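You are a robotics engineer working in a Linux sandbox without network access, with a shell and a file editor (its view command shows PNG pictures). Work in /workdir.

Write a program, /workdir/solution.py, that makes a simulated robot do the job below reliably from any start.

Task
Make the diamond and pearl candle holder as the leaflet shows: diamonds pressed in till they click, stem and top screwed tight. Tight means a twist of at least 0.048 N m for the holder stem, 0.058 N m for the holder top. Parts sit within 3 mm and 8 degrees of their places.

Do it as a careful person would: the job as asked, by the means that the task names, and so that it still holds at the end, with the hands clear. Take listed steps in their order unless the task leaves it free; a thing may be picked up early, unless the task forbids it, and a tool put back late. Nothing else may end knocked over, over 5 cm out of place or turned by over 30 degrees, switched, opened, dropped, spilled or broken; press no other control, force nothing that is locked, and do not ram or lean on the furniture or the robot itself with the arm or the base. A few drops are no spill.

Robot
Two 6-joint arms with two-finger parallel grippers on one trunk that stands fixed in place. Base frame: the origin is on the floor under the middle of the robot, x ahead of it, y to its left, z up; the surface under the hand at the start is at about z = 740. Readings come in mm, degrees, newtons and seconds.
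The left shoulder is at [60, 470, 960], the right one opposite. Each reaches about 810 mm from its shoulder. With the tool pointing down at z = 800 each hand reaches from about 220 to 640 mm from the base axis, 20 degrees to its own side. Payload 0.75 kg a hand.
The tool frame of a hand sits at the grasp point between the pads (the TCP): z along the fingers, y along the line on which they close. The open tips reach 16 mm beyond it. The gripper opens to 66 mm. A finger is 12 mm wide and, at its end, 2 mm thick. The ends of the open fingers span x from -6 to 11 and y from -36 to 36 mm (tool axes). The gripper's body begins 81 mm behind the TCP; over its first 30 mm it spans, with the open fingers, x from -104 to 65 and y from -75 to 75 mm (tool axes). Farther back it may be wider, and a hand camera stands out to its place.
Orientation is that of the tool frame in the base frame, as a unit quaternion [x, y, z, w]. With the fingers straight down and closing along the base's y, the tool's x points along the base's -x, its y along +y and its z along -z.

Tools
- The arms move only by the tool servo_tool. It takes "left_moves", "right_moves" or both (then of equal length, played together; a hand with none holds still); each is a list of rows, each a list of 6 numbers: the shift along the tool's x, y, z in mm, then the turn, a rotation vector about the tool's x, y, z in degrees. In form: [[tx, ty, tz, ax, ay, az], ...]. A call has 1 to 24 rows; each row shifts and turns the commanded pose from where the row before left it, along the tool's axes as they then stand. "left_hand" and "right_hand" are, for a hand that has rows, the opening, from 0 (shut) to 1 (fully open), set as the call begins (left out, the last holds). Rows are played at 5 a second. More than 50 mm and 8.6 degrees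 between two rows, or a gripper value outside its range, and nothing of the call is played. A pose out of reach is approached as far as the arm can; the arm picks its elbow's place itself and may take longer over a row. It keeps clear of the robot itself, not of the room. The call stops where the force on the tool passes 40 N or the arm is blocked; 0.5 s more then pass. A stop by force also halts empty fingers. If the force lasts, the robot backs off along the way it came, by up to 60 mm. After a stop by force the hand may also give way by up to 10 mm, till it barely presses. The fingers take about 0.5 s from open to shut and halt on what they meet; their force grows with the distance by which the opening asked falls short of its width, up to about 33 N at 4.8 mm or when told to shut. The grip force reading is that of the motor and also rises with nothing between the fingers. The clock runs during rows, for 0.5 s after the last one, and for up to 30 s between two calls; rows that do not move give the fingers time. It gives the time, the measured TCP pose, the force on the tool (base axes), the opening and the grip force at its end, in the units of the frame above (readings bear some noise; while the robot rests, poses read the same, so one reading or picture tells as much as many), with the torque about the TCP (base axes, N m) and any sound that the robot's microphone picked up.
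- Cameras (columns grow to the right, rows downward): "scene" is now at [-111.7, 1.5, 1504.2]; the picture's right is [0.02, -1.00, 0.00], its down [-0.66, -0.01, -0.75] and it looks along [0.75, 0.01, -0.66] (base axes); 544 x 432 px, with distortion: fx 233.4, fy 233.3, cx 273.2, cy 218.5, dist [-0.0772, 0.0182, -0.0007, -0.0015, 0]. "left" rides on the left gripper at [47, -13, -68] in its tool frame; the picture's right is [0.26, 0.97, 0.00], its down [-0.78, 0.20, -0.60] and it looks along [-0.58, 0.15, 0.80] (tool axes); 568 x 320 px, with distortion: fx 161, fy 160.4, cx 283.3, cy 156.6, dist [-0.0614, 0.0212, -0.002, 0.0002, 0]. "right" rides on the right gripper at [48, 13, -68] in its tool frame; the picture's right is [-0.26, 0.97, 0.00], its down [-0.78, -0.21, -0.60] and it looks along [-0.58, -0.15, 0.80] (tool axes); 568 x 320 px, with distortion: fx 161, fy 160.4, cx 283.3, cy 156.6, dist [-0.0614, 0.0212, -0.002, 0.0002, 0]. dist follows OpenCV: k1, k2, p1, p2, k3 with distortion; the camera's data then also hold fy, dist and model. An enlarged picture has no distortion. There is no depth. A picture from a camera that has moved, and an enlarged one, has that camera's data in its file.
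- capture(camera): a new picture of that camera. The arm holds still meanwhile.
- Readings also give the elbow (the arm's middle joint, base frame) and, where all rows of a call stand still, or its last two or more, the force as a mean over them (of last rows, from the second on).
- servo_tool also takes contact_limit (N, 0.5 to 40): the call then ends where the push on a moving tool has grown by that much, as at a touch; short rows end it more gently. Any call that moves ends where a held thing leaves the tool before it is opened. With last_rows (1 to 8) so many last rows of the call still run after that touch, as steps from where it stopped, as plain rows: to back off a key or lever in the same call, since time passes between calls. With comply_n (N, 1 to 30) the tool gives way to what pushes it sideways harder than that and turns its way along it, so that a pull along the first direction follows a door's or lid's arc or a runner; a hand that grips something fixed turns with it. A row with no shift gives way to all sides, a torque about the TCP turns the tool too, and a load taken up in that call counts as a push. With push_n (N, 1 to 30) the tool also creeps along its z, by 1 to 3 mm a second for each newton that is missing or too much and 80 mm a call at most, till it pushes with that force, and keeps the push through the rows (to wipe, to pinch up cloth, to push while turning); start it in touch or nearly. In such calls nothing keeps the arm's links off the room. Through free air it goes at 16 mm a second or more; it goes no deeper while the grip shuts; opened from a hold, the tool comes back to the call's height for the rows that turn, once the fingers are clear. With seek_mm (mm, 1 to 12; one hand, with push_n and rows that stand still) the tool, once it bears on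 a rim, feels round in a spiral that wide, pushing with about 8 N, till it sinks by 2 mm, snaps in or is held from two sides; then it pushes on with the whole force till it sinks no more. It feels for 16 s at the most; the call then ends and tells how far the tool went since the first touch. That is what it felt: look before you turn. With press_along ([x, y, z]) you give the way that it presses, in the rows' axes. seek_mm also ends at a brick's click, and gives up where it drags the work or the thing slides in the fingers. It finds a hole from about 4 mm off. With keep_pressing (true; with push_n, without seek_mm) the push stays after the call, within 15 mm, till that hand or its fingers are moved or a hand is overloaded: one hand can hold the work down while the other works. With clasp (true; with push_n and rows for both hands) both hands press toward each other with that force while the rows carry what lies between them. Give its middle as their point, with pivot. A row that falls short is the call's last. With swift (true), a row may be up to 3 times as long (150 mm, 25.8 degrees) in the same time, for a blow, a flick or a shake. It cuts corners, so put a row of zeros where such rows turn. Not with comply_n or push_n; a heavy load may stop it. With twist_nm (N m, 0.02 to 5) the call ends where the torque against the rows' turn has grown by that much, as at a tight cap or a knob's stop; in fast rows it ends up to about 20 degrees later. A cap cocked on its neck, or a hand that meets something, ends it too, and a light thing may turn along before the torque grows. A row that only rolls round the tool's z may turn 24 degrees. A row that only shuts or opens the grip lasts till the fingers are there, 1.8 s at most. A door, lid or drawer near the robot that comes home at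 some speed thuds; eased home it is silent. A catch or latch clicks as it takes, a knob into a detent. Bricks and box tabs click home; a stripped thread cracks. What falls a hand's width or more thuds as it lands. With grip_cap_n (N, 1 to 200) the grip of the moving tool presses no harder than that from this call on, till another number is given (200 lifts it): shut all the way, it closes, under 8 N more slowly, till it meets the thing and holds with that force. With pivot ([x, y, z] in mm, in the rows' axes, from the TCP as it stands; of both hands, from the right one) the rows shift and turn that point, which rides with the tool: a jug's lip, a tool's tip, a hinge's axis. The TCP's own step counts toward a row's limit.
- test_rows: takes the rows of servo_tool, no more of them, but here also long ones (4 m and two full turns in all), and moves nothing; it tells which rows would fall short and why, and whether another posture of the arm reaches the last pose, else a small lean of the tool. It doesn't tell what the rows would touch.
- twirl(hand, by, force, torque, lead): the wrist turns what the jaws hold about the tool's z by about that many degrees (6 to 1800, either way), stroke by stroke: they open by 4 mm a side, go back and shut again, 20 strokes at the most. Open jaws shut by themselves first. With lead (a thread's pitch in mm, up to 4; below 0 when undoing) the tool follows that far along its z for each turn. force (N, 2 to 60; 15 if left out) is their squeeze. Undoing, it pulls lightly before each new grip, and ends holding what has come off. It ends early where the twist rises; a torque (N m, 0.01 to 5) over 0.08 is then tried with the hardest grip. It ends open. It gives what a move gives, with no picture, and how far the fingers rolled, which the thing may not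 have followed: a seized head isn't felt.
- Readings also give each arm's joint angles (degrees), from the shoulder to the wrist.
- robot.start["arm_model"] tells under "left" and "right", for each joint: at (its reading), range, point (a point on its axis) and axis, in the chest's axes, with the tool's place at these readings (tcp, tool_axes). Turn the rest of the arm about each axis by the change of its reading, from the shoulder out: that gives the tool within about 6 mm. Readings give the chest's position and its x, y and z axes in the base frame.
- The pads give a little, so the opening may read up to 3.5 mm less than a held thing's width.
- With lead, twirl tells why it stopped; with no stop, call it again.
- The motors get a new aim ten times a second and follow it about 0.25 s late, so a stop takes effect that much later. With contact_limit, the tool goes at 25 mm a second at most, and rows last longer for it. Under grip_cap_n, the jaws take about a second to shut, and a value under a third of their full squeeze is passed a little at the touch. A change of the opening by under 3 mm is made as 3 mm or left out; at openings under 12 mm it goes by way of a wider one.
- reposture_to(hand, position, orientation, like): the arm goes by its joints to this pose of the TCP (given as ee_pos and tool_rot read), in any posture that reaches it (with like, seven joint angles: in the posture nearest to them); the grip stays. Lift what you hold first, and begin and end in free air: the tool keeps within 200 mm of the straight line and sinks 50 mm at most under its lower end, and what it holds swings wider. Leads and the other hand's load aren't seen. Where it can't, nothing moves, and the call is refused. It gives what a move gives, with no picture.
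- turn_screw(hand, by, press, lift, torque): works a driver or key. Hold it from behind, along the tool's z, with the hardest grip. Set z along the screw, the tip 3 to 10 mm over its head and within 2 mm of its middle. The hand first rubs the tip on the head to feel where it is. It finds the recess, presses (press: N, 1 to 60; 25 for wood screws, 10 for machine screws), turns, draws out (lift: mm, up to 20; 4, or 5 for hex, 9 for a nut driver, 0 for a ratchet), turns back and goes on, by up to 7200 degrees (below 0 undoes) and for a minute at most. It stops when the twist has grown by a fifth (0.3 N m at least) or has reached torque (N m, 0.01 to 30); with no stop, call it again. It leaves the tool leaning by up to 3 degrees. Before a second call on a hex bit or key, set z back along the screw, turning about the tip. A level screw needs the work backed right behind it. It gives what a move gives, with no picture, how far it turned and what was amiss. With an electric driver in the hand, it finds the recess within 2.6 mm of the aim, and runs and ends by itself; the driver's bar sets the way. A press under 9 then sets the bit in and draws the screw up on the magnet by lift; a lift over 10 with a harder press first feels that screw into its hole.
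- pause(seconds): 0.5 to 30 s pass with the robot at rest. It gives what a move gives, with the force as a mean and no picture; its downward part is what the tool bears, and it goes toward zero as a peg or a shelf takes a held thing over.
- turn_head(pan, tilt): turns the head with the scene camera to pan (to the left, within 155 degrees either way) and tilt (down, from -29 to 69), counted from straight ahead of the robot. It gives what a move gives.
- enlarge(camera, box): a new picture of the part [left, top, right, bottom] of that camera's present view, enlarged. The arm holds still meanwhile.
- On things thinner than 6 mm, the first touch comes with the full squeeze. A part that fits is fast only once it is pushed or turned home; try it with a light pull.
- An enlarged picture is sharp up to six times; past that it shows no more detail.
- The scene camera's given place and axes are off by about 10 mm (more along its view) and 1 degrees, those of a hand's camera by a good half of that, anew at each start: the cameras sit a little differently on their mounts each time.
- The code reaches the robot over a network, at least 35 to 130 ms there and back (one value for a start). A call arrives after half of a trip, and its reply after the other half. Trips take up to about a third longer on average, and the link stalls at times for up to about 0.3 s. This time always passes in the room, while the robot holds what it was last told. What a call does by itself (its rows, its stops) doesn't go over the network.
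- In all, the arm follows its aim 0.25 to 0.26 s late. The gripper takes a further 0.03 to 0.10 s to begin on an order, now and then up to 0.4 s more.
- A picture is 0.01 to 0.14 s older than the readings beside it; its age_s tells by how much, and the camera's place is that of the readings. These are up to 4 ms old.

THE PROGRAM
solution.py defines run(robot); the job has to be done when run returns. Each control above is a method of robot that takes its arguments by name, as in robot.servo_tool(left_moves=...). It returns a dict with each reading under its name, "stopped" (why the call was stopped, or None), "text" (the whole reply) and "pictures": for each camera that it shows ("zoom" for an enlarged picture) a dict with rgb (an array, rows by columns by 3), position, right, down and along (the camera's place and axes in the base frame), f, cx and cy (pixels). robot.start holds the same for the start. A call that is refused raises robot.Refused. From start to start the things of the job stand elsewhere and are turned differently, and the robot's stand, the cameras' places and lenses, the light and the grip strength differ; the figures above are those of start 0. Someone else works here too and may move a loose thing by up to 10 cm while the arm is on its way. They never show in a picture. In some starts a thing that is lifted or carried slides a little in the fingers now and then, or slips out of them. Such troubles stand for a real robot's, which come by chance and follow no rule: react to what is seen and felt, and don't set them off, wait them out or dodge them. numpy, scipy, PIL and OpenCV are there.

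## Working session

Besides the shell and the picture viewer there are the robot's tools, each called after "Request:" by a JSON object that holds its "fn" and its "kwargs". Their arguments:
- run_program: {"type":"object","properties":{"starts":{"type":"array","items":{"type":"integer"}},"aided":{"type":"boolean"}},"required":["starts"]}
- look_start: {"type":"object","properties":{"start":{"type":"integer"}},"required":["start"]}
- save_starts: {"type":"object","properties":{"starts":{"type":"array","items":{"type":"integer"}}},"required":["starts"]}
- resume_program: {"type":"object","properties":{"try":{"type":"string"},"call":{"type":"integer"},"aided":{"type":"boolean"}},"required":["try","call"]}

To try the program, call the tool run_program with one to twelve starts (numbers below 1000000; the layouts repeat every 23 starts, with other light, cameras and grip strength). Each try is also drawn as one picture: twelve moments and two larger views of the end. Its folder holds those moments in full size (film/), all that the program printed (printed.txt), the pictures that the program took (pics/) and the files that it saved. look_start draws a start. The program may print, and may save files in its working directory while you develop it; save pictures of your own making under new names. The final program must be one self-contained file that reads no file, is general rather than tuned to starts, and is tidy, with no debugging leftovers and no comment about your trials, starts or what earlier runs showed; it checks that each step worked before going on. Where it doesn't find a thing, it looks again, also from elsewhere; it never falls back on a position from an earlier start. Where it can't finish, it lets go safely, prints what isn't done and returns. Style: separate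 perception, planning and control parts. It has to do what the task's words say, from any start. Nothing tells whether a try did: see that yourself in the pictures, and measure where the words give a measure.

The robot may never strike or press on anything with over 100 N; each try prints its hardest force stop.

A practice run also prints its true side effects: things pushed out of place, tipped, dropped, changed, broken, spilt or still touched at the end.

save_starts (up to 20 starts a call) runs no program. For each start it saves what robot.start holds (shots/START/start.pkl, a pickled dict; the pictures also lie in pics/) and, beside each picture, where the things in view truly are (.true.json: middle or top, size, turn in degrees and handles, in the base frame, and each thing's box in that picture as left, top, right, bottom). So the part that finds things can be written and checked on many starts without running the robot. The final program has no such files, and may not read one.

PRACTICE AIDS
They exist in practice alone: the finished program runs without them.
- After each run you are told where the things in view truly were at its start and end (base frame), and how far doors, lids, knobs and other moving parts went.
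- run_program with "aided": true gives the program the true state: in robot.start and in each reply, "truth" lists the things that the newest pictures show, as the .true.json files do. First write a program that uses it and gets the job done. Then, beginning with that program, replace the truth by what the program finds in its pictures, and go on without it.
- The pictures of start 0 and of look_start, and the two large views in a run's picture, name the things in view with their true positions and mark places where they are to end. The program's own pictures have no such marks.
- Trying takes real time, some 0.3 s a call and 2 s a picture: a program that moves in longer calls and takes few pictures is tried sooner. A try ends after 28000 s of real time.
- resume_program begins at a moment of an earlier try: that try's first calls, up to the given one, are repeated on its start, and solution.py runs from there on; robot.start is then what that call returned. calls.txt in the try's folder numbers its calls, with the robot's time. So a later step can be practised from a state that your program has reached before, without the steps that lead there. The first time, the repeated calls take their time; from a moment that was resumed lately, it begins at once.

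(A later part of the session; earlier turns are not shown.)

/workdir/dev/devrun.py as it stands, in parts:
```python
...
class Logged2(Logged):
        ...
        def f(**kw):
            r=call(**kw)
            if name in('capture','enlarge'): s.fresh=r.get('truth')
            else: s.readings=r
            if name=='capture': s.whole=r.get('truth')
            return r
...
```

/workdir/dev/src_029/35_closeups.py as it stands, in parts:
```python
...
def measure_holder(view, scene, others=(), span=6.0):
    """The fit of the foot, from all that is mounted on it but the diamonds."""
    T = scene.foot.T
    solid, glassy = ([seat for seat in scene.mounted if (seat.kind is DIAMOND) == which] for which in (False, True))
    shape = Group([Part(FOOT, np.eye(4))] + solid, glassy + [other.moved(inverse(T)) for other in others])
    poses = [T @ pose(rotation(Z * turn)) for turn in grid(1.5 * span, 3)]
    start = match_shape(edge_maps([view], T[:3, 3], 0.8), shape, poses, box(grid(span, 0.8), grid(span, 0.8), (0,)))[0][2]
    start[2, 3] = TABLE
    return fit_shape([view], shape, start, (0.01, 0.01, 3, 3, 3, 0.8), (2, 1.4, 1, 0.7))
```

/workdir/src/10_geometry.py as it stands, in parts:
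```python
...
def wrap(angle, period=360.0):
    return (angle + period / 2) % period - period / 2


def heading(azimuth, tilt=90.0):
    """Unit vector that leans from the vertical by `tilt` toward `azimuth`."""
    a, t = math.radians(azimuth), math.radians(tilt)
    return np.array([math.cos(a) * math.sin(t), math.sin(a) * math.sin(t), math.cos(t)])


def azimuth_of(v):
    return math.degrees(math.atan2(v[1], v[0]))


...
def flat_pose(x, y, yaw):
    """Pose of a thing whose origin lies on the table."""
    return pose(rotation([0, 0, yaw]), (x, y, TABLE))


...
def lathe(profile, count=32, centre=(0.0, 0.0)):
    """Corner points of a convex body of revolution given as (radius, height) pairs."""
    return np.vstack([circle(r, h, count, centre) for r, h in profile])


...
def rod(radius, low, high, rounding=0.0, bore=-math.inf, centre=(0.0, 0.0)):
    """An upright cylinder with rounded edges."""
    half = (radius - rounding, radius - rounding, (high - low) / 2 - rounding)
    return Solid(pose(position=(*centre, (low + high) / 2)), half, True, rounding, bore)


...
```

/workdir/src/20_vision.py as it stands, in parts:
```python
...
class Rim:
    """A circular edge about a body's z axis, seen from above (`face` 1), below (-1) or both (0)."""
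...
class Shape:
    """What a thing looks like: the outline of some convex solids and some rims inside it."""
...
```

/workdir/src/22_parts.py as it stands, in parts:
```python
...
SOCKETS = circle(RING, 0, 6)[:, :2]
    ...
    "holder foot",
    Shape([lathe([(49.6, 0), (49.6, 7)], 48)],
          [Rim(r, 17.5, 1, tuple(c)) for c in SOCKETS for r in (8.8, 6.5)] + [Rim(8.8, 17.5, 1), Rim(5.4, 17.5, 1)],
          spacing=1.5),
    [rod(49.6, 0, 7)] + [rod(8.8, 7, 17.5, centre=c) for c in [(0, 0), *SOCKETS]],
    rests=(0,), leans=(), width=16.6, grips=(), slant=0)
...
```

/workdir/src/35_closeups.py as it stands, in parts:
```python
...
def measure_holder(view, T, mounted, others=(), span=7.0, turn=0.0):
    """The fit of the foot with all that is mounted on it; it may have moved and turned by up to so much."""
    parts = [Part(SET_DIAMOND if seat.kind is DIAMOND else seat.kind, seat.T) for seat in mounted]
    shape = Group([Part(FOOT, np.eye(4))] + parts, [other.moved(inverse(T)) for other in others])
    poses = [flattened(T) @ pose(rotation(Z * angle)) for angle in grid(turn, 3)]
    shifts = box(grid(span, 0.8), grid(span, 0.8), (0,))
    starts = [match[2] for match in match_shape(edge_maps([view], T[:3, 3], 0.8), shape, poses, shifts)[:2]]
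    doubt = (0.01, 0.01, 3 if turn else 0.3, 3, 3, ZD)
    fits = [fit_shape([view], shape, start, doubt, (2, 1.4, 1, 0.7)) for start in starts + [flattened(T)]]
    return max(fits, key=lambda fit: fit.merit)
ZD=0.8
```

```bash
cd /workdir; cat src/10_geometry* src/15_hand* | head -300; cat dev/cases.py
```

```text
# ======================================================================================
# Geometry
# ======================================================================================

X, Y, Z = np.eye(3)
DOWNWARD = np.diag([-1.0, 1.0, -1.0])  # the tool pointing down, its camera on the robot's side


def unit(v):
    v = np.asarray(v, float)
    return v / np.maximum(np.linalg.norm(v, axis=-1, keepdims=True), 1e-12)


def rotation(vector):
    """Rotation matrix of a rotation vector in degrees."""
    return cv2.Rodrigues(np.radians(np.asarray(vector, float)))[0]


def rotation_vector(matrix):
    """Rotation vector in degrees of a rotation matrix."""
    return Rotation.from_matrix(matrix).as_rotvec(degrees=True)


def angle_between(a, b):
    return math.degrees(math.acos(np.clip(unit(a) @ unit(b), -1, 1)))


def wrap(angle, period=360.0):
    return (angle + period / 2) % period - period / 2


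def heading(azimuth, tilt=90.0):
    """Unit vector that leans from the vertical by `tilt` toward `azimuth`."""
    a, t = math.radians(azimuth), math.radians(tilt)
    return np.array([math.cos(a) * math.sin(t), math.sin(a) * math.sin(t), math.cos(t)])


def azimuth_of(v):
    return math.degrees(math.atan2(v[1], v[0]))


def pose(orientation=None, position=(0, 0, 0)):
    T = np.eye(4)
    if orientation is not None:
        T[:3, :3] = orientation
    T[:3, 3] = position
    return T


def inverse(T):
    return pose(T[:3, :3].T, -T[:3, :3].T @ T[:3, 3])


def transform(T, points):
    return np.asarray(points, float) @ T[:3, :3].T + T[:3, 3]


def shifted(T, shift):
    return pose(T[:3, :3], T[:3, 3] + shift)


def turn_onto(a, b):
    """The shortest rotation that takes direction a to direction b."""
    axis = np.cross(a, b)
    if np.linalg.norm(axis) < 1e-9:
        axis = np.cross(a, X if abs(a[0]) < 0.9 else Y)
    return rotation(unit(axis) * angle_between(a, b))


def axis_pose(position, axis=Z):
    """Pose of a body of revolution."""
    return pose(turn_onto(Z, axis), position)


def flat_pose(x, y, yaw):
    """Pose of a thing whose origin lies on the table."""
    return pose(rotation([0, 0, yaw]), (x, y, TABLE))


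def flattened(T):
    return flat_pose(*T[:2, 3], azimuth_of(T[:3, 0]))


def blend(A, B, share):
    turn = rotation_vector(A[:3, :3].T @ B[:3, :3])
    return pose(A[:3, :3] @ rotation(turn * share), A[:3, 3] + (B[:3, 3] - A[:3, 3]) * share)


def circle(radius, height=0.0, count=32, centre=(0.0, 0.0)):
    a = np.arange(count) * 2 * np.pi / count
    return np.c_[centre[0] + radius * np.cos(a), centre[1] + radius * np.sin(a), np.full(count, height)]


def lathe(profile, count=32, centre=(0.0, 0.0)):
    """Corner points of a convex body of revolution given as (radius, height) pairs."""
    return np.vstack([circle(r, h, count, centre) for r, h in profile])


def box(xs, ys, zs):
    return np.array([[x, y, z] for x in xs for y in ys for z in zs], float)


@dataclass
class Solid:
    """A box, or with `round` a cylinder about its z axis, given by half its sizes and a padding."""

    T: np.ndarray
    half: tuple
    round: bool = False
    padding: float = 0.0
    bore: float = -math.inf

    def distance(self, points):
        local = np.abs((points - self.T[:3, 3]) @ self.T[:3, :3])
        if self.round:
            radius = np.hypot(local[:, 0], local[:, 1])
            excess = np.stack([np.maximum(radius - self.half[0], self.bore - radius), local[:, 2] - self.half[2]])
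        else:
            excess = (local - self.half).T
        return np.sqrt((np.maximum(excess, 0) ** 2).sum(0)) + np.minimum(excess.max(0), 0) - self.padding

    def moved(self, T, padding=0.0):
        return replace(self, T=T @ self.T, padding=self.padding + padding)

    def spheres(self):
        """Spheres (x, y, z, radius) along the surface of a cylinder."""
        radius, _, height = self.half
        levels = np.linspace(-height, height, 2 + int(height / 8))
        points = transform(self.T, lathe([(radius, z) for z in levels], 8 if radius < 12 else 20))
        return np.c_[points, np.full(len(points), self.padding)]


def rod(radius, low, high, rounding=0.0, bore=-math.inf, centre=(0.0, 0.0)):
    """An upright cylinder with rounded edges."""
    half = (radius - rounding, radius - rounding, (high - low) / 2 - rounding)
    return Solid(pose(position=(*centre, (low + high) / 2)), half, True, rounding, bore)


def read_pose(reply, side):
    return pose(Rotation.from_quat(reply[side + "_tool_rot"]).as_matrix(), reply[side + "_ee_pos"])


class Kinematics:
    """A six-joint arm with a spherical wrist; joint angles in degrees."""

    JOINTS = [0, 1, 3, 4, 5, 6]

    def __init__(self, model, chest):
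        point = np.array(model["point"])[self.JOINTS] + chest
        axis = np.array(model["axis"])[self.JOINTS]
        at = np.array(model["at"])[self.JOINTS]
        self.limits = np.array(model["range"])[self.JOINTS]
        self.shoulder = point[1]
        upper, fore = point[2] - point[1], point[4] - point[2]
        hand = np.array(model["tcp"]) + chest - point[4]
        self.upper, self.fore, self.hand = (float(np.linalg.norm(v)) for v in (upper, fore, hand))
        self.bend = at[2] - angle_between(upper, fore)
        self.signs = np.sign([axis[0] @ Z, 1, 1, axis[3] @ fore, 1, axis[5] @ hand])

    def chain(self, q):
        """Elbow, wrist and tool pose."""
        a = q * self.signs
        waist = rotation([0, 0, a[0]])
        elbow = self.shoulder + self.upper * heading(a[0], a[1] + self.bend)
        wrist = elbow + self.fore * heading(a[0], a[1] + a[2])
        R = waist @ rotation([0, a[1] + a[2], 0]) @ rotation([0, 0, a[3]])
        R = R @ rotation([0, a[4], 0]) @ rotation([0, 0, a[5]])
        return elbow, wrist, pose(R, wrist + self.hand * R[:, 2])

    def forward(self, q):
        return self.chain(q)[2]

    def stretch(self, T):
        """Distance from the shoulder to the wrist."""
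        return float(np.linalg.norm(T[:3, 3] - self.hand * T[:3, 2] - self.shoulder))

    def solve(self, T, near=None):
        """Joint angles for a tool pose, or None. Of the two wrist postures the one closer to `near`."""
        w = T[:3, 3] - self.hand * T[:3, 2] - self.shoulder
        d = float(np.linalg.norm(w))
        if not 150 < d < self.upper + self.fore - 0.5:
            return None
        at_shoulder = math.degrees(math.acos((d * d + self.upper**2 - self.fore**2) / (2 * d * self.upper)))
        at_wrist = math.degrees(math.acos((d * d + self.fore**2 - self.upper**2) / (2 * d * self.fore)))
        waist, slope = azimuth_of(w), math.degrees(math.acos(w[2] / d))
        lift, fore = slope - at_shoulder - self.bend, slope + at_wrist
        M = (rotation([0, 0, waist]) @ rotation([0, fore, 0])).T @ T[:3, :3]
        pitch = math.degrees(math.acos(np.clip(M[2, 2], -1, 1)))
        roll, spin = azimuth_of(M[:2, 2]), azimuth_of((-M[2, 0], M[2, 1]))
        options = [
            np.array([waist, lift, fore - lift, wrap(roll + flip), sign * pitch, wrap(spin + flip)]) * self.signs
            for sign, flip in ((1, 0), (-1, 180))
        ]
        return min(options, key=lambda q: abs(q[3] - (0 if near is None else near[3])))

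    def margin(self, q):
        """Degrees left to the nearest joint limit."""
        return float(np.minimum(q - self.limits[:, 0], self.limits[:, 1] - q).min())

    def torques(self, q, force, point):
        """Torques in N m with which the joints exert a force at a point that rides with the tool."""
        local = transform(inverse(self.forward(q)), point)
        moved = np.array([transform(self.forward(q + 0.01 * e), local) for e in np.eye(6)])
        return np.degrees((moved - point) @ force / 0.01) / 1000

    def loads(self, q):
        """Rough gravity torques on the joints, N m."""
        elbow, wrist, T = self.chain(q)
        out = heading(q[0] * self.signs[0])
        hand = 0.55 * wrist + 0.45 * T[:3, 3]
        masses = [(0.8, (self.shoulder + elbow) / 2), (0.9, (elbow + wrist) / 2), (0.9, hand)]
        moment = np.cross(hand - wrist, -Z) * 0.9
        fore = unit(wrist - elbow)
        pitch_axis = rotation(fore * q[3] * self.signs[3]) @ np.cross(Z, out)
        return 0.0098 * np.array([
            0,
            sum(m * (c - self.shoulder) @ out for m, c in masses),
            sum(m * (c - elbow) @ out for m, c in masses[1:]),
            moment @ fore * self.signs[3],
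            moment @ pitch_axis,
            0,
        ])


# ======================================================================================
# The hand's own shape, in its tool frame
# ======================================================================================

OPENING = 66.0
TIP = 15.7
PAD_MIDDLE = 3.5
FINGERTIPS = np.array([4.2, 0.0, TIP])  # the middle of the shut fingers' end
# Cross sections of a finger: z, its span in x, and its span outward from half the opening.
FINGER = np.array([
    (-81.0, -22.0, 22.0, 6.0, 28.0),
    (-60.0, -28.0, 28.0, 6.0, 30.0),
    (-45.0, -23.0, 24.0, 6.0, 27.0),
    (-22.0, -14.3, 16.3, 3.8, 18.3),
    (TIP, -0.75, 9.2, -0.1, 1.65),
])


def finger_section(z):
    return [np.interp(z, FINGER[:, 0], FINGER[:, k]) for k in (1, 2, 3, 4)]


def finger_distance(points, gap):
    """Approximate signed distance of points from the nearer finger."""
    x, y, z = points[..., 0], np.abs(points[..., 1]) - gap / 2, points[..., 2]
    low, high, inner, outer = finger_section(z)
    excess = np.stack([0.95 * np.maximum(low - x, x - high), np.maximum(inner - y, 0.94 * (y - outer)),
                       np.maximum(z - TIP, FINGER[0, 0] - z)])
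    return np.linalg.norm(np.maximum(excess, 0), axis=0) + np.minimum(excess.max(0), 0)


def finger_ends(gap):
    """The two fingers' wedge-shaped ends as convex solids."""
    end = np.vstack([box(s[1:3], s[3:5] + gap / 2, s[:1]) for s in FINGER[-2:]])
    return [end, end * [1, -1, 1]]


@lru_cache(maxsize=64)
def hand_spheres(side, gap):
    """Spheres (x, y, z, radius) that stand for the hand in collision tests."""
    points = []
    for z in (TIP, 12, 8, 4, 0, -5, -10, -16, -23, -30, -40, -50, -60, -70):
        low, high, inner, outer = finger_section(z)
        points.append(box(np.linspace(low, high, 3 if z > -20 else 4), (gap / 2 + inner, gap / 2 + outer), (z,)))
    finger = np.vstack(points)
    groups = [
        (np.vstack([finger, finger * [1, -1, 1]]), 0.0),
        (box((-12, 12), (-62, -31, 0, 31, 62), (-98,)), 19.0),
        (box((56,), (-15 if side == "left" else 15,), (-82,)), 22.0),
        (box((-80, -50), (0,), (-114,)), 32.0),
        (box((0,), (0,), (-135, -170, -205)), 48.0),
    ]
    return np.vstack([np.c_[p, np.full(len(p), r)] for p, r in groups])


exec(open('/workdir/dev/lib.py').read())
import __main__
def _singletons():
    d={('g',k):v for k,v in globals().items() if isinstance(v,(type,Kind,Stand))}
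    d.update({('seat',i):s for i,s in enumerate(SEATS)}); d['robot']=None; return d
class _Un(pickle.Unpickler):
    def persistent_load(s,k): return _singletons().get(k)
    def find_class(s,m,n): return globals()[n] if n in globals() and not m.startswith(('numpy','builtins','copyreg')) else super().find_class(m,n)
def fix(v):
    if isinstance(v.rgb,tuple): v.rgb=cv2.imdecode(np.frombuffer(v.rgb[1],np.uint8),1)
    return v
def case(f):
    c=_Un(open(f,'rb')).load()
    for v in ([c[0]] if isinstance(c[0],View) else c[3]): fix(v)
    return c
def cases(pattern):
    for f in sorted(glob.glob('/workdir/runs/'+pattern)): yield f.split('runs/')[1].replace('/cases/',' ').replace('_start',' s')[:-4],case(f)
NAMES={'holder foot':'holder foot','white pearl':'large white pearl','pink pearl':'large pink pearl','pearl band':'pearl band','candle':'votive candle','diamond':'large diamond','holder stem':'holder stem','holder top':'holder top'}
OFFS={'holder foot':-9,'diamond':3.6,'candle':-7.6}
def err(kind,T,truth):
    c=T[:3,3]-T[:3,2]*OFFS.get(kind.name,0); o=[t for t in truth or [] if t['name']==NAMES[kind.name]]
    if not o: return np.full(4,np.nan)
    t=min(o,key=lambda t:np.linalg.norm(np.array(t['centre'])-c)); tilt=angle_between(T[:3,2],Z); d=tilt-t['tilt']
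    if kind.two_ended: d=min(d,180-tilt-t['tilt'],key=abs)
    return np.r_[c-t['centre'],wrap(azimuth_of(T[:3,0])-t['yaw'],60) if kind is FOOT else d]
def crop(v,c,r,items=(),size=260):
    p=v.project(np.array(c,float)); k=v.scale(np.array(c,float))*r*2/size
    M=np.array([[k,0,p[0]-k*size/2],[0,k,p[1]-k*size/2]]); im=cv2.warpAffine(v.rgb[...,::-1],M,(size,size),flags=cv2.INTER_CUBIC|cv2.WARP_INVERSE_MAP)
    for px,col in items:
        for u in (px-M[:,2])/k: cv2.circle(im,tuple(np.rint(u*16).astype(int)),12,col,-1,cv2.LINE_AA,4)
    return im
```

```bash
cd /workdir; cat src/40_routes* src/45_grasps*
```

```text
# ======================================================================================
# Planning: free space and routes
# ======================================================================================


ROBOT_PLATE = Solid(pose(position=(0, 0, TABLE)), (195, 900, 105))
BARELY = 1.0  # the least margin, in degrees, with which a posture is used


def clearance(spheres, T, solids):
    """How far spheres that ride with the pose T are from the table and from some solids."""
    centres, radii = transform(T, spheres[:, :3]), spheres[:, 3]
    least = float((centres[:, 2] - radii).min()) - TABLE
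    for solid in solids:
        if np.linalg.norm(solid.T[:3, 3] - T[:3, 3]) - np.linalg.norm(solid.half) - solid.padding < 260 + least:
            least = min(least, float((solid.distance(centres) - radii).min()))
    return least


def posture(kinematics, T, margin=6.0):
    """Joint angles for a pose, if they keep away from the limits and from a straight wrist or elbow."""
    q = kinematics.solve(T) if kinematics.stretch(T) < 598 - 3 * margin else None
    if q is None or q[4] < 6 + 2 * margin or abs(q[3]) > 115 or kinematics.margin(q) < margin:
        return None
    return q


def raised(kinematics, q, height):
    """The posture with the tool at least that high, drawn in toward the shoulder if need be."""
    T = kinematics.forward(q)
    if T[2, 3] >= height:
        return q
    inward = unit((kinematics.shoulder - T[:3, 3]) * [1, 1, 0])
    for drawn in range(0, 200, 15):
        above = posture(kinematics, shifted(T, Z * (height - T[2, 3]) + inward * drawn))
        if above is not None and np.abs(above - q).max() < 90:
            return above
    return q - [0, math.degrees((height - T[2, 3]) / 500), 0, 0, 0, 0]


def joint_path(kinematics, corners, step=40.0, turn=7.5):
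    """Joint angles, one for each row, through some postures."""
    path = []
    for a, b in zip(corners, corners[1:]):
        poses = [kinematics.forward(a + (b - a) * s) for s in np.linspace(0, 1, 7)]
        moves = [difference(B, A) for A, B in zip(poses, poses[1:])]
        count = math.ceil(6 * max(max(np.linalg.norm(m[3:]) / step, np.linalg.norm(m[:3]) / turn) for m in moves))
        path += [a + (b - a) * k / count for k in range(1, count + 1)]
    return path


def plan_route(kinematics, start, goal, spheres, solids, margin=22.0):
    """The shortest of a few routes that keeps its distance, or failing that the safest of them."""
    ends = [kinematics.forward(q) for q in (start, goal)]
    rooms = [clearance(spheres, T, solids) for T in ends]

    def shortfall(q):
        T = kinematics.forward(q)
        wanted = min([margin] + [room - 1.5 + 0.2 * np.linalg.norm(T[:3, 3] - end[:3, 3]) for room, end in zip(rooms, ends)])
        return wanted - clearance(spheres, T, solids)

    options = []
    for height in (0, 70, 100, 130, 165, 200, 250):
        corners = [start] + [raised(kinematics, q, TABLE + height) for q in (start, goal)] + [goal]
        worst = max(map(shortfall, joint_path(kinematics, corners, 15.0, 7.5)), default=0.0)
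        options.append((max(worst, 0.0) + height / 1000, corners))
        if worst <= 0:
            break
    return joint_path(kinematics, min(options, key=lambda option: option[0])[1])


def tool_orientations(tilts, step):
    """Orientations with the tool pointing down or leaning by the given angles, in all directions and spins."""
    return [turn_onto(-Z, -heading(lean, tilt)) @ rotation([0, 0, spin]) @ DOWNWARD
            for tilt in tilts for lean in (range(0, 360, 45) if tilt else [0]) for spin in range(0, 360, step)]


VIEW_ORIENTATIONS = tool_orientations((0, 15, 30, 45), 20)
# Directions in the tool frame in which the hand's camera sees past or between the open fingers.
SIGHT_LINES = unit([(-0.18, 0, 1), (-0.42, 0, 1), (-0.72, 0, 1)])


def viewpoints(arm, point, distance, solids, cost, room=14.0, lines=SIGHT_LINES):
    """Postures that have a point at that distance from the hand's camera, with the directions of view.

    They come in the order of `cost`, a function of the posture and the direction.
    """
    eye, options = arm.calibration.mount(arm.side)[:3, 3], []
    for line in lines:
        aim = (eye + line * distance) * [1, 0, 1]
        for R in VIEW_ORIENTATIONS:
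            T, direction = pose(R, point - R @ aim), R @ unit(aim - eye)
            if direction[2] < -0.45 and T[2, 3] > TABLE + TIP + room:
                q = posture(arm.kinematics, T)
                if q is not None:
                    options.append((cost(q, direction), T, q, direction))
    for _, T, q, direction in sorted(options, key=lambda option: option[0]):
        if clearance(hand_spheres(arm.side, OPENING), T, solids) > room:
            yield q, direction


def effort(a, b):
    """A measure, in degrees, of how far apart two postures are."""
    return float(np.linalg.norm((a - b) * [1.5, 1.5, 1.2, 0.7, 0.7, 0.5]))


# ======================================================================================
# Planning: how to take a part, and how to put it down or in
# ======================================================================================

SITE = np.array([335.0, 0.0, TABLE])  # where both hands can work on the holder from straight above
HOVER = 14.0  # how far over the holder a part waits while the holder is measured
STROKE = 310.0  # degrees that the wrist turns a screwed part at a time


def cheapest(options, extra, slack=0.0):
    """The best, or within `slack` of it, of some (cost, option) pairs once a slower further cost is added."""
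    best = math.inf, None
    for cost, option in sorted(options, key=lambda pair: pair[0]):
        if cost + slack >= best[0]:
            break
        best = min(best, (cost + extra(option), option), key=lambda pair: pair[0])
    return best


def stroke_cost(arm, T, back, gap, solids):
    """What speaks against a tool pose that is reached in a straight line from `back`."""
    q, before = (posture(arm.kinematics, end, BARELY) for end in (T, shifted(T, back)))
    if q is None or before is None or np.abs(q - before).max() > 45:
        return math.inf
    spheres = hand_spheres(arm.side, round(gap))
    room = math.inf
    for share in (0, 0.15, 0.4, 1):
        room = min(room, clearance(spheres, shifted(T, back * share), solids))
        if room < -0.5:
            return math.inf
    margin = arm.kinematics.margin(q)
    excess = [arm.kinematics.stretch(T) - 545, 32 - q[4], 60 - 4 * q[4], 20 - margin, 60 - 12 * margin]
    return 6 * max(3 - room, 0) ** 2 + 0.4 * np.maximum(excess, 0).sum() + 0.03 * effort(q, arm.read_joints)


def carrying_poses(held, position, tilt):
    """Tool poses, all round, that have a held part at some place with its axis tilted by that much."""
    axis = heading(0, tilt)
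    R = turn_onto(held.axis, axis)
    if tilt > 0:
        R = max((rotation(axis * roll) @ R for roll in range(0, 360, 3)), key=lambda R: -R[2, 2])
    turned = [rotation(Z * azimuth) @ R for azimuth in range(0, 360, 10)]
    return [pose(R, position - R @ held.position) for R in turned]


def release_gap(kind, gap=0.0):
    return min(max(kind.width + (8 if kind.ball else 11), gap + 6), OPENING)


def mountable(held, spare=4.0):
    """Whether a part lies in the fingers so that it can be mounted as it is."""
    return angle_between(held.axis, -Z) <= held.kind.slant + spare and abs(held.axis[1]) < 0.3


def plan_mount(arm, held, seats, scene):
    """The cost, and the seat and tool pose, of the best way to bring a held part to one of some seats."""
    options = []
    for seat in seats:
        nearness = 0.15 * (700 - np.linalg.norm(scene.place(seat) - arm.kinematics.shoulder))
        options += [(nearness, (seat, T)) for T in carrying_poses(held, scene.place(seat) + Z * seat.proud, 0)]
    solids, gap = scene.solids(), release_gap(held.kind)
    return cheapest(options, lambda way: stroke_cost(arm, way[1], Z * (way[0].entry + HOVER), gap, solids))


def upright_over(tool, held, position):
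    """The nearest tool pose that has a held part upright at some place."""
    R = turn_onto(tool[:3, :3] @ held.axis, Z) @ tool[:3, :3]
    return pose(R, position - R @ held.position)


def plan_showing(arm, T, scene):
    """A posture, like the tool pose T and near it, in which the camera sees the held part against bare table."""
    held, solids = arm.held, scene.solids()
    sight = unit(T[:3, :3] @ (held.position - arm.calibration.mount(arm.side)[:3, 3]))
    upward = turn_onto(sight, heading(azimuth_of(sight), max(angle_between(sight, Z), 135)))
    R, sight = upward @ T[:3, :3], upward @ sight
    spots = box(range(240, 600, 20), arm.sign * np.arange(-140, 520, 20), (TABLE + 5,))
    lack = np.maximum(1.8 * held.kind.radius + 25 - scene.room(spots), 0)
    spheres, options = np.vstack([hand_spheres(arm.side, round(arm.gap)), held.spheres()]), []
    for height in held.kind.radius + np.array([30, 65, 110]):
        for place, cost in zip(spots + sight * height / sight[2] - R @ held.position, 8 * lack + 0.5 * height):
            options.append((cost + 0.3 * np.linalg.norm(place - T[:3, 3]), pose(R, place)))

    def extra(shown):
        free = posture(arm.kinematics, shown, 3.0) is not None and clearance(spheres, shown, solids) > 15
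        return 0.0 if free else math.inf

    shown = cheapest(options, extra)[1]
    return None if shown is None else posture(arm.kinematics, shown, 3.0)


def plan_press(arm, point, solids):
    """The cost and tool pose of the best way to set the shut fingers' end on a point."""
    options = [(tilt, pose(R, point - R @ FINGERTIPS)) for tilt in (0, 10, 20) for R in tool_orientations((tilt,), 20)]
    return cheapest(options, lambda T: stroke_cost(arm, shifted(T, Z * 4), Z * 18, 0, solids), 10)


def wound_back(arm, position, local):
    """The upright tool pose, its wrist wound back for a stroke, that has a point of the tool at some place."""
    q = arm.kinematics.solve(pose(DOWNWARD, position - DOWNWARD @ local))
    R = DOWNWARD @ rotation(Z * (0 if q is None else -STROKE / 2 - q[5] * arm.kinematics.signs[5]))
    return pose(R, position - R @ local)


def free_spots(arm, scene, without=()):
    """Some free places on the table at which a hand can lean every way."""
    spots = box(range(300, 490, 30), arm.sign * np.arange(110, 530, 30), (TABLE + 10,))
    room = scene.room(spots, without)
    reach = np.linalg.norm((spots - arm.kinematics.shoulder)[:, :2], axis=1)
    crowded = np.maximum(170 - np.linalg.norm(spots - scene.foot.position, axis=1), 0)
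    cost = 3 * np.maximum(75 - room, 0) + np.abs(reach - 410) + crowded + 1000 * (room < 40)
    return [spots[k] * [1, 1, 0] + Z * TABLE for k in np.argsort(cost)[:3]]


def plan_set_down(arm, held, rest, spots, solids):
    """The cost and tool pose of the best way to leave a held part on the table in one of its rests."""
    kind, options = held.kind, []
    for miss in (0, 8, -8, 16) if kind.ball else (0, 6):
        tilt = abs(rest + miss)
        for rank, spot in enumerate(spots):
            poses = carrying_poses(held, spot + Z * (kind.height(tilt) + 0.8), tilt)
            lean = angle_between(poses[0][:3, 2], -Z)
            if clearance(hand_spheres(arm.side, round(release_gap(kind))), poses[0], []) > 0.5:
                options += [(1.5 * abs(miss) + 6 * rank + max(lean - 30, 0), T) for T in poses]

    def extra(T):
        cost = stroke_cost(arm, T, Z * 35, release_gap(kind), solids)
        if rest and cost < math.inf:
            part = held.moved(T)
            across = unit(np.cross(Z, part.axis))
            z = rotation(across * 40) @ -Z
            again = pose(np.c_[np.cross(-across, z), -across, z], part.position - 10 * z)
            cost += min(stroke_cost(arm, again, Z * 35, kind.width + 10, solids), 60)
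        return cost

    return cheapest(options, extra, 20)


def plan_rest(arm, held, spots, solids):
    """The cost and tool pose of the set-down that leaves a held part nearest to upright."""
    for rank, rest in enumerate(held.kind.rests):
        cost, T = plan_set_down(arm, held, rest, spots, solids)
        if T is not None:
            return 150 * (rank + 1) + cost / 2, T
    return math.inf, None


def plan_release(arm, spots, solids):
    """A tool pose in which the held part, however it lies in the fingers, is as near the table as it gets."""
    gap, options = release_gap(arm.held.kind, arm.gap), []
    spheres = np.vstack([hand_spheres(arm.side, round(gap)) + [0, 0, 0, 1], arm.held.spheres()])
    for R in tool_orientations((0, 15, 30), 30):
        height = TABLE + 0.8 - clearance(spheres, pose(R, Z * TABLE), [])
        for rank, spot in enumerate(spots):
            T = pose(R, (*(spot - R @ arm.held.position)[:2], height))
            options.append((6 * rank + 5 * (arm.held.moved(T).lowest() - TABLE), T))
    return cheapest(options, lambda T: stroke_cost(arm, T, Z * 35, gap, solids), 20)[1]


def upright_in_hand(held):
    """The same part, with its axis turned toward the wrist if either end will do."""
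    flip = held.kind.two_ended and held.axis[2] > 0
    return Part(held.kind, held.T @ pose(rotation(X * 180))) if flip else held


@dataclass
class Grasp:
    tool: np.ndarray
    back: np.ndarray  # from there to where the approach begins
    held: Part  # in the tool's frame
    gap: float


def leaning(y, pitches):
    """Pairs of a pitch and a tool orientation that closes along y, pitched about y from the most upright one."""
    down = unit(y * y[2] - Z)
    for pitch in pitches:
        for z in [rotation(y * way * pitch) @ down for way in (1, -1)] if pitch else [down]:
            yield pitch, np.c_[np.cross(y, z), y, z]


def grasp_options(part):
    """Pairs of a cost and a grasp: the fingers close square to the axis, or on a ball in any direction."""
    kind = part.kind
    level = unit(np.cross(Z, part.axis) + 1e-9 * X)
    closings = [(0, rotation(part.axis * turn) @ level) for turn in range(0, 360, 10)]
    if kind.ball:
        closings += [(40, y) for y in map(heading, range(0, 360, 15)) if abs(y @ part.axis) > 0.25]
    top = part.outline()[:, 2].max()
    for oblique, y in closings:
        for pitch, R in leaning(y, (0, 8, 15, 20, 25, 30, 35, 39, 42, 45, 48, 51) if abs(y[2]) < 0.45 else ()):
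            for rank, (height, depth) in enumerate(kind.grips):
                T = pose(R, transform(part.T, Z * height) - R @ [PAD_MIDDLE, 0, depth])
                back = unit(Z - y * y[2]) * max(top - T[2, 3] + TIP + 10, 30)
                cost = oblique + 40 * abs(y[2]) + 0.1 * pitch + 0.7 * max(pitch - 30, 0) + 5 * rank
                held = upright_in_hand(part.moved(inverse(T)))
                for narrow, margin in enumerate((14, 8)):
                    yield cost + 8 * narrow, Grasp(T, back, held, min(kind.width + margin, OPENING))


def plan_grasp(arm, part, scene):
    """The cost of the best grasp, counting what has to follow it, and that grasp."""
    kind, others, own = part.kind, scene.solids([part]), part.solids()
    spots, known = free_spots(arm, scene, [part])[:1], {}

    def sequel(held):
        cost = plan_mount(arm, held, scene.free_seats(kind)[:2], scene)[0] if mountable(held, 0) else math.inf
        return cost / 4 if cost < math.inf else plan_rest(arm, held, spots, others)[0]

    def least(held):
        """What follows costs at least this. A diamond's peg is in sight where it points toward the camera."""
        slant = angle_between(held.axis, -Z)
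        if slant <= kind.slant:
            return 0.0, 0.6 * angle_between(held.axis, -heading(0, 20) if kind is DIAMOND else -Z)
        return 150.0 * (1 + sum(slant > rest + 66 for rest in kind.rests)), 0.0

    def extra(grasp):
        cost = stroke_cost(arm, grasp.tool, grasp.back, grasp.gap, others + own)
        if cost == math.inf or clearance(hand_spheres(arm.side, round(kind.width + 2)), grasp.tool, own) < -1.5:
            return math.inf
        key = tuple(np.rint(np.r_[grasp.held.axis * 25, grasp.held.position]))
        if key not in known:
            known[key] = sequel(grasp.held)
        return cost + max(known[key] - least(grasp.held)[0], 0)

    return cheapest([(cost + sum(least(grasp.held)), grasp) for cost, grasp in grasp_options(part)], extra, 15)


def plan_any_grasp(arm, part, scene):
    """The cost of the roomiest grasp on a round part that is hemmed in or far off, and that grasp."""
    solids = scene.solids([part], padding=0.0)
    outward, outline, options = azimuth_of(part.position - arm.kinematics.shoulder), part.outline(), []
    for tilt in range(0, 70, 4):
        for turn in range(-70, 71, 10) if tilt else (0,):
            for spin in range(0, 360, 15):
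                R = turn_onto(Z, heading(outward + turn, 180 - tilt)) @ rotation(Z * spin)
                across = (outline - part.position) @ R[:, 1]
                for depth in (9, 12.5):
                    middle = [PAD_MIDDLE, -(across.max() + across.min()) / 2, depth]
                    T, gap = pose(R, part.position - R @ middle), np.ptp(across) + 6
                    if posture(arm.kinematics, T, BARELY) is not None:
                        room = clearance(hand_spheres(arm.side, round(gap)), T, solids)
                        cost = 20 * max(4 - room, 0) + 4 * (gap - part.kind.width) + depth
                        held = upright_in_hand(part.moved(inverse(T)))
                        options += [(cost, Grasp(T, back, held, gap)) for back in (Z * 35, -R[:, 2] * 40) if room > -0.5]
    return cheapest(options, lambda grasp: stroke_cost(arm, grasp.tool, grasp.back, grasp.gap, solids), 15)


def settled(held):
    """How a part lies once the fingers have shut on it: between them, and square to them."""
    pads = np.array([PAD_MIDDLE, 0, 9])
    grip = held.position + held.axis * ((pads - held.position) @ held.axis) * (not held.kind.ball)
    turn = turn_onto(held.axis, unit(held.axis * [1, 0, 1])) if abs(held.axis[1]) < 0.25 else np.eye(3)
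    return held.moved(pose(turn, grip * [1, 0, 1] - turn @ grip))


def remoteness(points, shoulder):
    """How far places on the table are from the farther of the two shoulders."""
    return np.hypot(points[..., 0] - shoulder[0], np.abs(points[..., 1]) + abs(shoulder[1]))


def workable(points, shoulder):
    return (remoteness(points, shoulder) < 578) & (points[..., 0] > 285)


def plan_slide(arm, scene):
    """Places of the foot, a few millimetres apart, along the freest way over the table to the work site."""
    start, shoulder = scene.foot.position, arm.kinematics.shoulder
    sites = SITE + box(range(-30, 16, 15), range(-30, 31, 10), (0,))
    sites = sites[remoteness(sites, shoulder) < 570]
    far = np.maximum(remoteness(sites, shoulder) - 548, 0)
    crowded = np.maximum(FOOT.radius + 25 - scene.room(sites + Z * 5, [scene.foot]), 0)
    site = sites[np.argmin(2 * crowded + far + 0.2 * np.linalg.norm(sites - SITE, axis=1))]
    across, steps = unit(np.cross(Z, site - start)), np.linspace(0, 1, 16)[:, None]
    corners = [start + (site - start) * share + across * side for share in (0.2, 0.5, 0.8) for side in grid(120, 10)]
    routes = np.array([np.vstack([start + (c - start) * steps, c + (site - c) * steps[1:]]) for c in corners])
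    cost = 0.02 * np.linalg.norm(np.diff(routes, axis=1), axis=2).sum(1)
    reach = np.linalg.norm(routes - shoulder, axis=2)
    cost += 20 * (reach.max(1) - reach[:, [0, -1]].max(1))
    for solid in scene.solids([scene.foot]):
        room = solid.distance(routes.reshape(-1, 3) + Z * 5).reshape(reach.shape) - FOOT.radius
        cost += (1 if solid.round else 20) * np.maximum(np.minimum(room[:, 0], 6) - room.min(1), 0)
    corner = corners[np.argmin(cost)]
    legs = [np.linspace(a, b, math.ceil(np.linalg.norm(b - a) / 8) + 1)[1:] for a, b in ((start, corner), (corner, site))]
    return np.vstack(legs)


def sliding_poses(arm, T, start, places):
    """The tool poses that take the foot to some places, turning it as the arm's waist turns."""
    shoulder = arm.kinematics.shoulder
    turns = [rotation(Z * (azimuth_of(place - shoulder) - azimuth_of(start - shoulder))) for place in places]
    return [pose(R, place - R @ start) @ T for R, place in zip(turns, places)]


def plan_tow(arm, places, scene):
    """The best grasp on a socket, or on the diamond in it, by which to slide the foot through some places."""
    foot, options, others, solids = scene.foot, [], scene.solids([scene.foot]), scene.solids()
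    for seat in DIAMOND_SEATS:
        kind, lift, depth = (DIAMOND, 0.8, 9) if seat in scene.mounted else (FOOT, -12, 12.5)
        handle = scene.place(seat) + Z * lift
        behind = (foot.position - handle) @ unit(places[-1] - foot.position)
        for y in map(heading, range(0, 360, 10)):
            for pitch, R in leaning(y, (0, 15, 25, 35, 42, 48)):
                T = pose(R, handle - R @ [PAD_MIDDLE, 0, depth])
                held = Part(kind, inverse(T) @ pose(position=handle))
                options.append((0.3 * behind + 0.3 * pitch, Grasp(T, Z * 35, held, kind.width + 9)))

    def extra(grasp):
        cost = stroke_cost(arm, grasp.tool, grasp.back, grasp.gap, solids)
        for T in sliding_poses(arm, grasp.tool, foot.position, places[::-4]) if cost < math.inf else ():
            if posture(arm.kinematics, T, BARELY) is None:
                return math.inf
            cost += 2 * max(3 - clearance(hand_spheres(arm.side, round(grasp.gap)), T, others), 0)
        return cost

    return cheapest(options, extra, 10)
```

```bash
cd /workdir; python3 - <<'E'
import re
p='src/22_parts.py'; s=open(p).read()
s=s.replace("""    Shape([lathe([(49.6, 0), (49.6, 7)], 48)],
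          [Rim(r, 17.5, 1, tuple(c)) for c in SOCKETS for r in (8.8, 6.5)] + [Rim(8.8, 17.5, 1), Rim(5.4, 17.5, 1)],
          spacing=1.5),
    [rod(49.6, 0, 7)] +""","""    Shape([lathe([(47.2, 0), (50.35, 4), (47.1, 8)], 48)],
          [Rim(r, 17.5, 1, tuple(c)) for c in SOCKETS for r in (8.75, 6.45)] + [Rim(8.8, 17.5, 1), Rim(5.7, 17.5, 1)],
          spacing=1.5),
    [rod(50, 0, 8)] +""")
open(p,'w').write(s)
p='src/35_closeups.py'; s=open(p).read()
s=s.replace("3, 3, ZD)","3, 3, 0.8)").replace("ZD=0.8\n","")
open(p,'w').write(s)
E
cat > dev/t29.py <<'E'
exec(open('/workdir/dev/t28.py').read().split("def setfoot")[0])
rng=np.random.default_rng(0)
for n,v,T,m,o,s0 in C:
    P_=flat_pose(*(T[:2,3]+rng.uniform(-4,4,2)),azimuth_of(T[:3,0]))
    t=time.time(); f=measure_holder(v,P_,m,o)
    # false: moved away by 40 mm
    Q=flat_pose(*(T[:2,3]+heading(rng.uniform(0,360))[:2]*rng.uniform(15,45)),azimuth_of(T[:3,0])+rng.uniform(-30,30))
    g=measure_holder(v,Q,m,o)
    print(n[4:],len(m),v.camera[0],'sup %.2f->%.2f n %d'%(s0,f.support,f.count),(f.T[:3,3]-T[:3,3]).round(1),'%.1f'%wrap(azimuth_of(f.T[:3,0])-azimuth_of(T[:3,0])),'false %.2f'%g.support,'%.1fs'%((time.time()-t)/2))
E
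python3 dev/t29.py
```

```text
s0 0067_holder 0 r sup 0.66->0.61 n 628 [-0.5  0.5  0.8] -0.1 false 0.14 0.1s
s0 0069_holder 0 r sup 0.74->0.63 n 415 [-0.3  0.7  1.1] -0.2 false 0.19 0.0s
s0 0078_holder 0 r sup 0.75->0.71 n 422 [0.2 0.1 0.5] 0.2 false 0.19 0.0s
s0 0130_holder 0 l sup 0.73->0.66 n 298 [ 0.3  0.3 -0.2] 0.2 false 0.12 0.0s
s0 0145_holder 1 r sup 0.59->0.60 n 617 [ 0.  -0.5  0.1] 0.0 false 0.27 0.1s
s0 0148_holder 1 r sup 0.69->0.57 n 630 [ 0.2 -0.   0.4] 0.2 false 0.16 0.1s
s0 0197_holder 1 l sup 0.57->0.57 n 533 [ 0.6  0.6 -0.6] 0.3 false 0.20 0.1s
s0 0216_holder 2 l sup 0.54->0.51 n 612 [ 0.7  0.9 -0.4] 0.3 false 0.15 0.1s
s0 0219_holder 2 l sup 0.59->0.65 n 347 [ 0.   0.2 -1.6] 0.3 false 0.16 0.1s
s0 0253_holder 2 l sup 0.63->0.65 n 516 [ 0.2  0.7 -0.7] 0.3 false 0.15 0.1s
s0 0262_holder 3 l sup 0.62->0.58 n 639 [ 0.2  0.7 -0.3] 0.2 false 0.16 0.1s
s0 0265_holder 3 l sup 0.74->0.64 n 617 [ 0.6  0.2 -1. ] 0.2 false 0.15 0.1s
s0 0314_holder 3 l sup 0.60->0.61 n 381 [ 0.8  0.7 -0.4] 0.5 false 0.19 0.1s
s0 0351_holder 3 l sup 0.59->0.59 n 403 [ 0.7  0.8 -0.6] -0.2 false 0.26 0.1s
s0 0382_holder 4 l sup 0.53->0.53 n 628 [-0.7  0.6 -0.7] -0.0 false 0.10 0.1s
s0 0385_holder 4 l sup 0.73->0.64 n 557 [-0.5  0.3 -0.7] -0.3 false 0.14 0.1s
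s0 0468_holder 4 l sup 0.53->0.55 n 547 [-0.2  0.9 -1.1] -0.1 false 0.10 0.1s
s0 0476_holder 5 l sup 0.50->0.57 n 676 [-0.2  0.7 -0.8] -0.4 false 0.16 0.1s
s0 0480_holder 5 l sup 0.71->0.39 n 374 [-1.4  0.1 -1.3] 0.7 false 0.27 0.1s
s0 0533_holder 5 l sup 0.49->0.47 n 491 [ 0.2  0.4 -1.1] 0.2 false 0.14 0.1s
s0 0550_holder 6 l sup 0.35->0.50 n 629 [-0.3  0.8 -0.9] 0.1 false 0.21 0.1s
s0 0562_holder 6 l sup 0.56->0.53 n 611 [-0.9  0.6 -0.7] -0.1 false 0.19 0.1s
s0 0565_holder 6 l sup 0.68->0.57 n 563 [ 0.1  0.1 -1.9] -0.6 false 0.22 0.1s
s0 0596_holder 6 l sup 0.80->0.78 n 352 [-0.5 -0.1 -0.9] -0.1 false 0.16 0.1s
s0 0607_holder 7 l sup 0.54->0.51 n 863 [-0.4 -0.4 -1.4] -0.1 false 0.18 0.2s
s0 0610_holder 7 l sup 0.58->0.61 n 827 [-0.2 -0.2 -1.5] -0.3 false 0.19 0.2s
s0 0623_holder 7 l sup 0.57->0.57 n 762 [-0.1  0.3 -0. ] 0.2 false 0.22 0.2s
s0 0635_holder 7 l sup 0.67->0.58 n 768 [-0.1 -0.  -1.5] 0.0 false 0.19 0.2s
s0 0648_holder 7 l sup 0.68->0.59 n 760 [-0.1  0.6 -1.4] -0.1 false 0.21 0.2s
s0 0659_holder 7 l sup 0.72->0.62 n 763 [ 0.2 -0.  -1.3] -0.1 false 0.26 0.2s
s0 0675_holder 7 l sup 0.68->0.66 n 887 [ 0.   0.1 -1. ] -0.0 false 0.18 0.2s
s3 0070_holder 0 r sup 0.80->0.74 n 643 [-0.2  0.5 -0.1] -0.2 false 0.13 0.0s
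s3 0072_holder 0 r sup 0.75->0.73 n 522 [0.3 0.3 0. ] -0.2 false 0.10 0.0s
s3 0080_holder 0 r sup 0.48->0.75 n 554 [ 0.4 -0.1 -0.2] -0.2 false 0.10 0.0s
s3 0096_holder 0 l sup 0.62->0.61 n 270 [ 0.  -0.2 -1.1] -0.3 false 0.34 0.0s
s3 0104_holder 1 l sup 0.31->0.49 n 551 [ 0.4  0.3 -1.4] -0.0 false 0.23 0.1s
s3 0116_holder 1 r sup 0.70->0.66 n 605 [-0.  -0.5 -0.7] -0.2 false 0.14 0.1s
s3 0119_holder 1 r sup 0.81->0.70 n 584 [-0.  -0.8 -0.4] -0.3 false 0.24 0.1s
s3 0148_holder 1 l sup 0.63->0.63 n 546 [-0.9 -0.3 -1.4] -0.2 false 0.13 0.1s
s3 0157_holder 2 l sup 0.51->0.55 n 645 [-0.9 -0.  -1.1] -0.4 false 0.11 0.1s
s3 0160_holder 2 l sup 0.73->0.78 n 273 [-0.7 -0.1 -0.9] 0.8 false 0.18 0.1s
s3 0226_holder 2 l sup 0.45->0.50 n 451 [-0.   0.6 -1.1] -0.0 false 0.11 0.1s
s3 0234_holder 3 l sup 0.43->0.44 n 626 [-0.4  0.3 -1.5] 0.2 false 0.14 0.1s
s3 0237_holder 3 l sup 0.58->0.57 n 504 [-0.6 -0.7 -1.7] -0.1 false 0.16 0.1s
s3 0273_holder 3 l sup 0.62->0.55 n 522 [-0.5  0.3 -1.5] -0.2 false 0.13 0.1s
s3 0281_holder 4 l sup 0.51->0.49 n 657 [-0.6  0.2 -1.3] -0.3 false 0.12 0.1s
s3 0284_holder 4 l sup 0.80->0.67 n 282 [-0.4 -0.1 -1.5] 0.3 false 0.10 0.1s
s3 0315_holder 4 l sup 0.51->0.51 n 363 [ 0.3  0.7 -1.9] -0.2 false 0.14 0.1s
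s3 0348_holder 4 l sup 0.40->0.43 n 404 [ 0.3  0.5 -2.8] 0.3 false 0.14 0.1s
s3 0412_holder 4 l sup 0.47->0.44 n 548 [ 0.2  0.7 -0.9] 0.2 false 0.11 0.1s
s3 0420_holder 5 l sup 0.41->0.47 n 665 [-0.1  1.3 -1.6] -0.1 false 0.10 0.1s
s3 0424_holder 5 l sup 0.69->0.56 n 308 [ 0.3  0.4 -2.4] 0.0 false 0.24 0.1s
```

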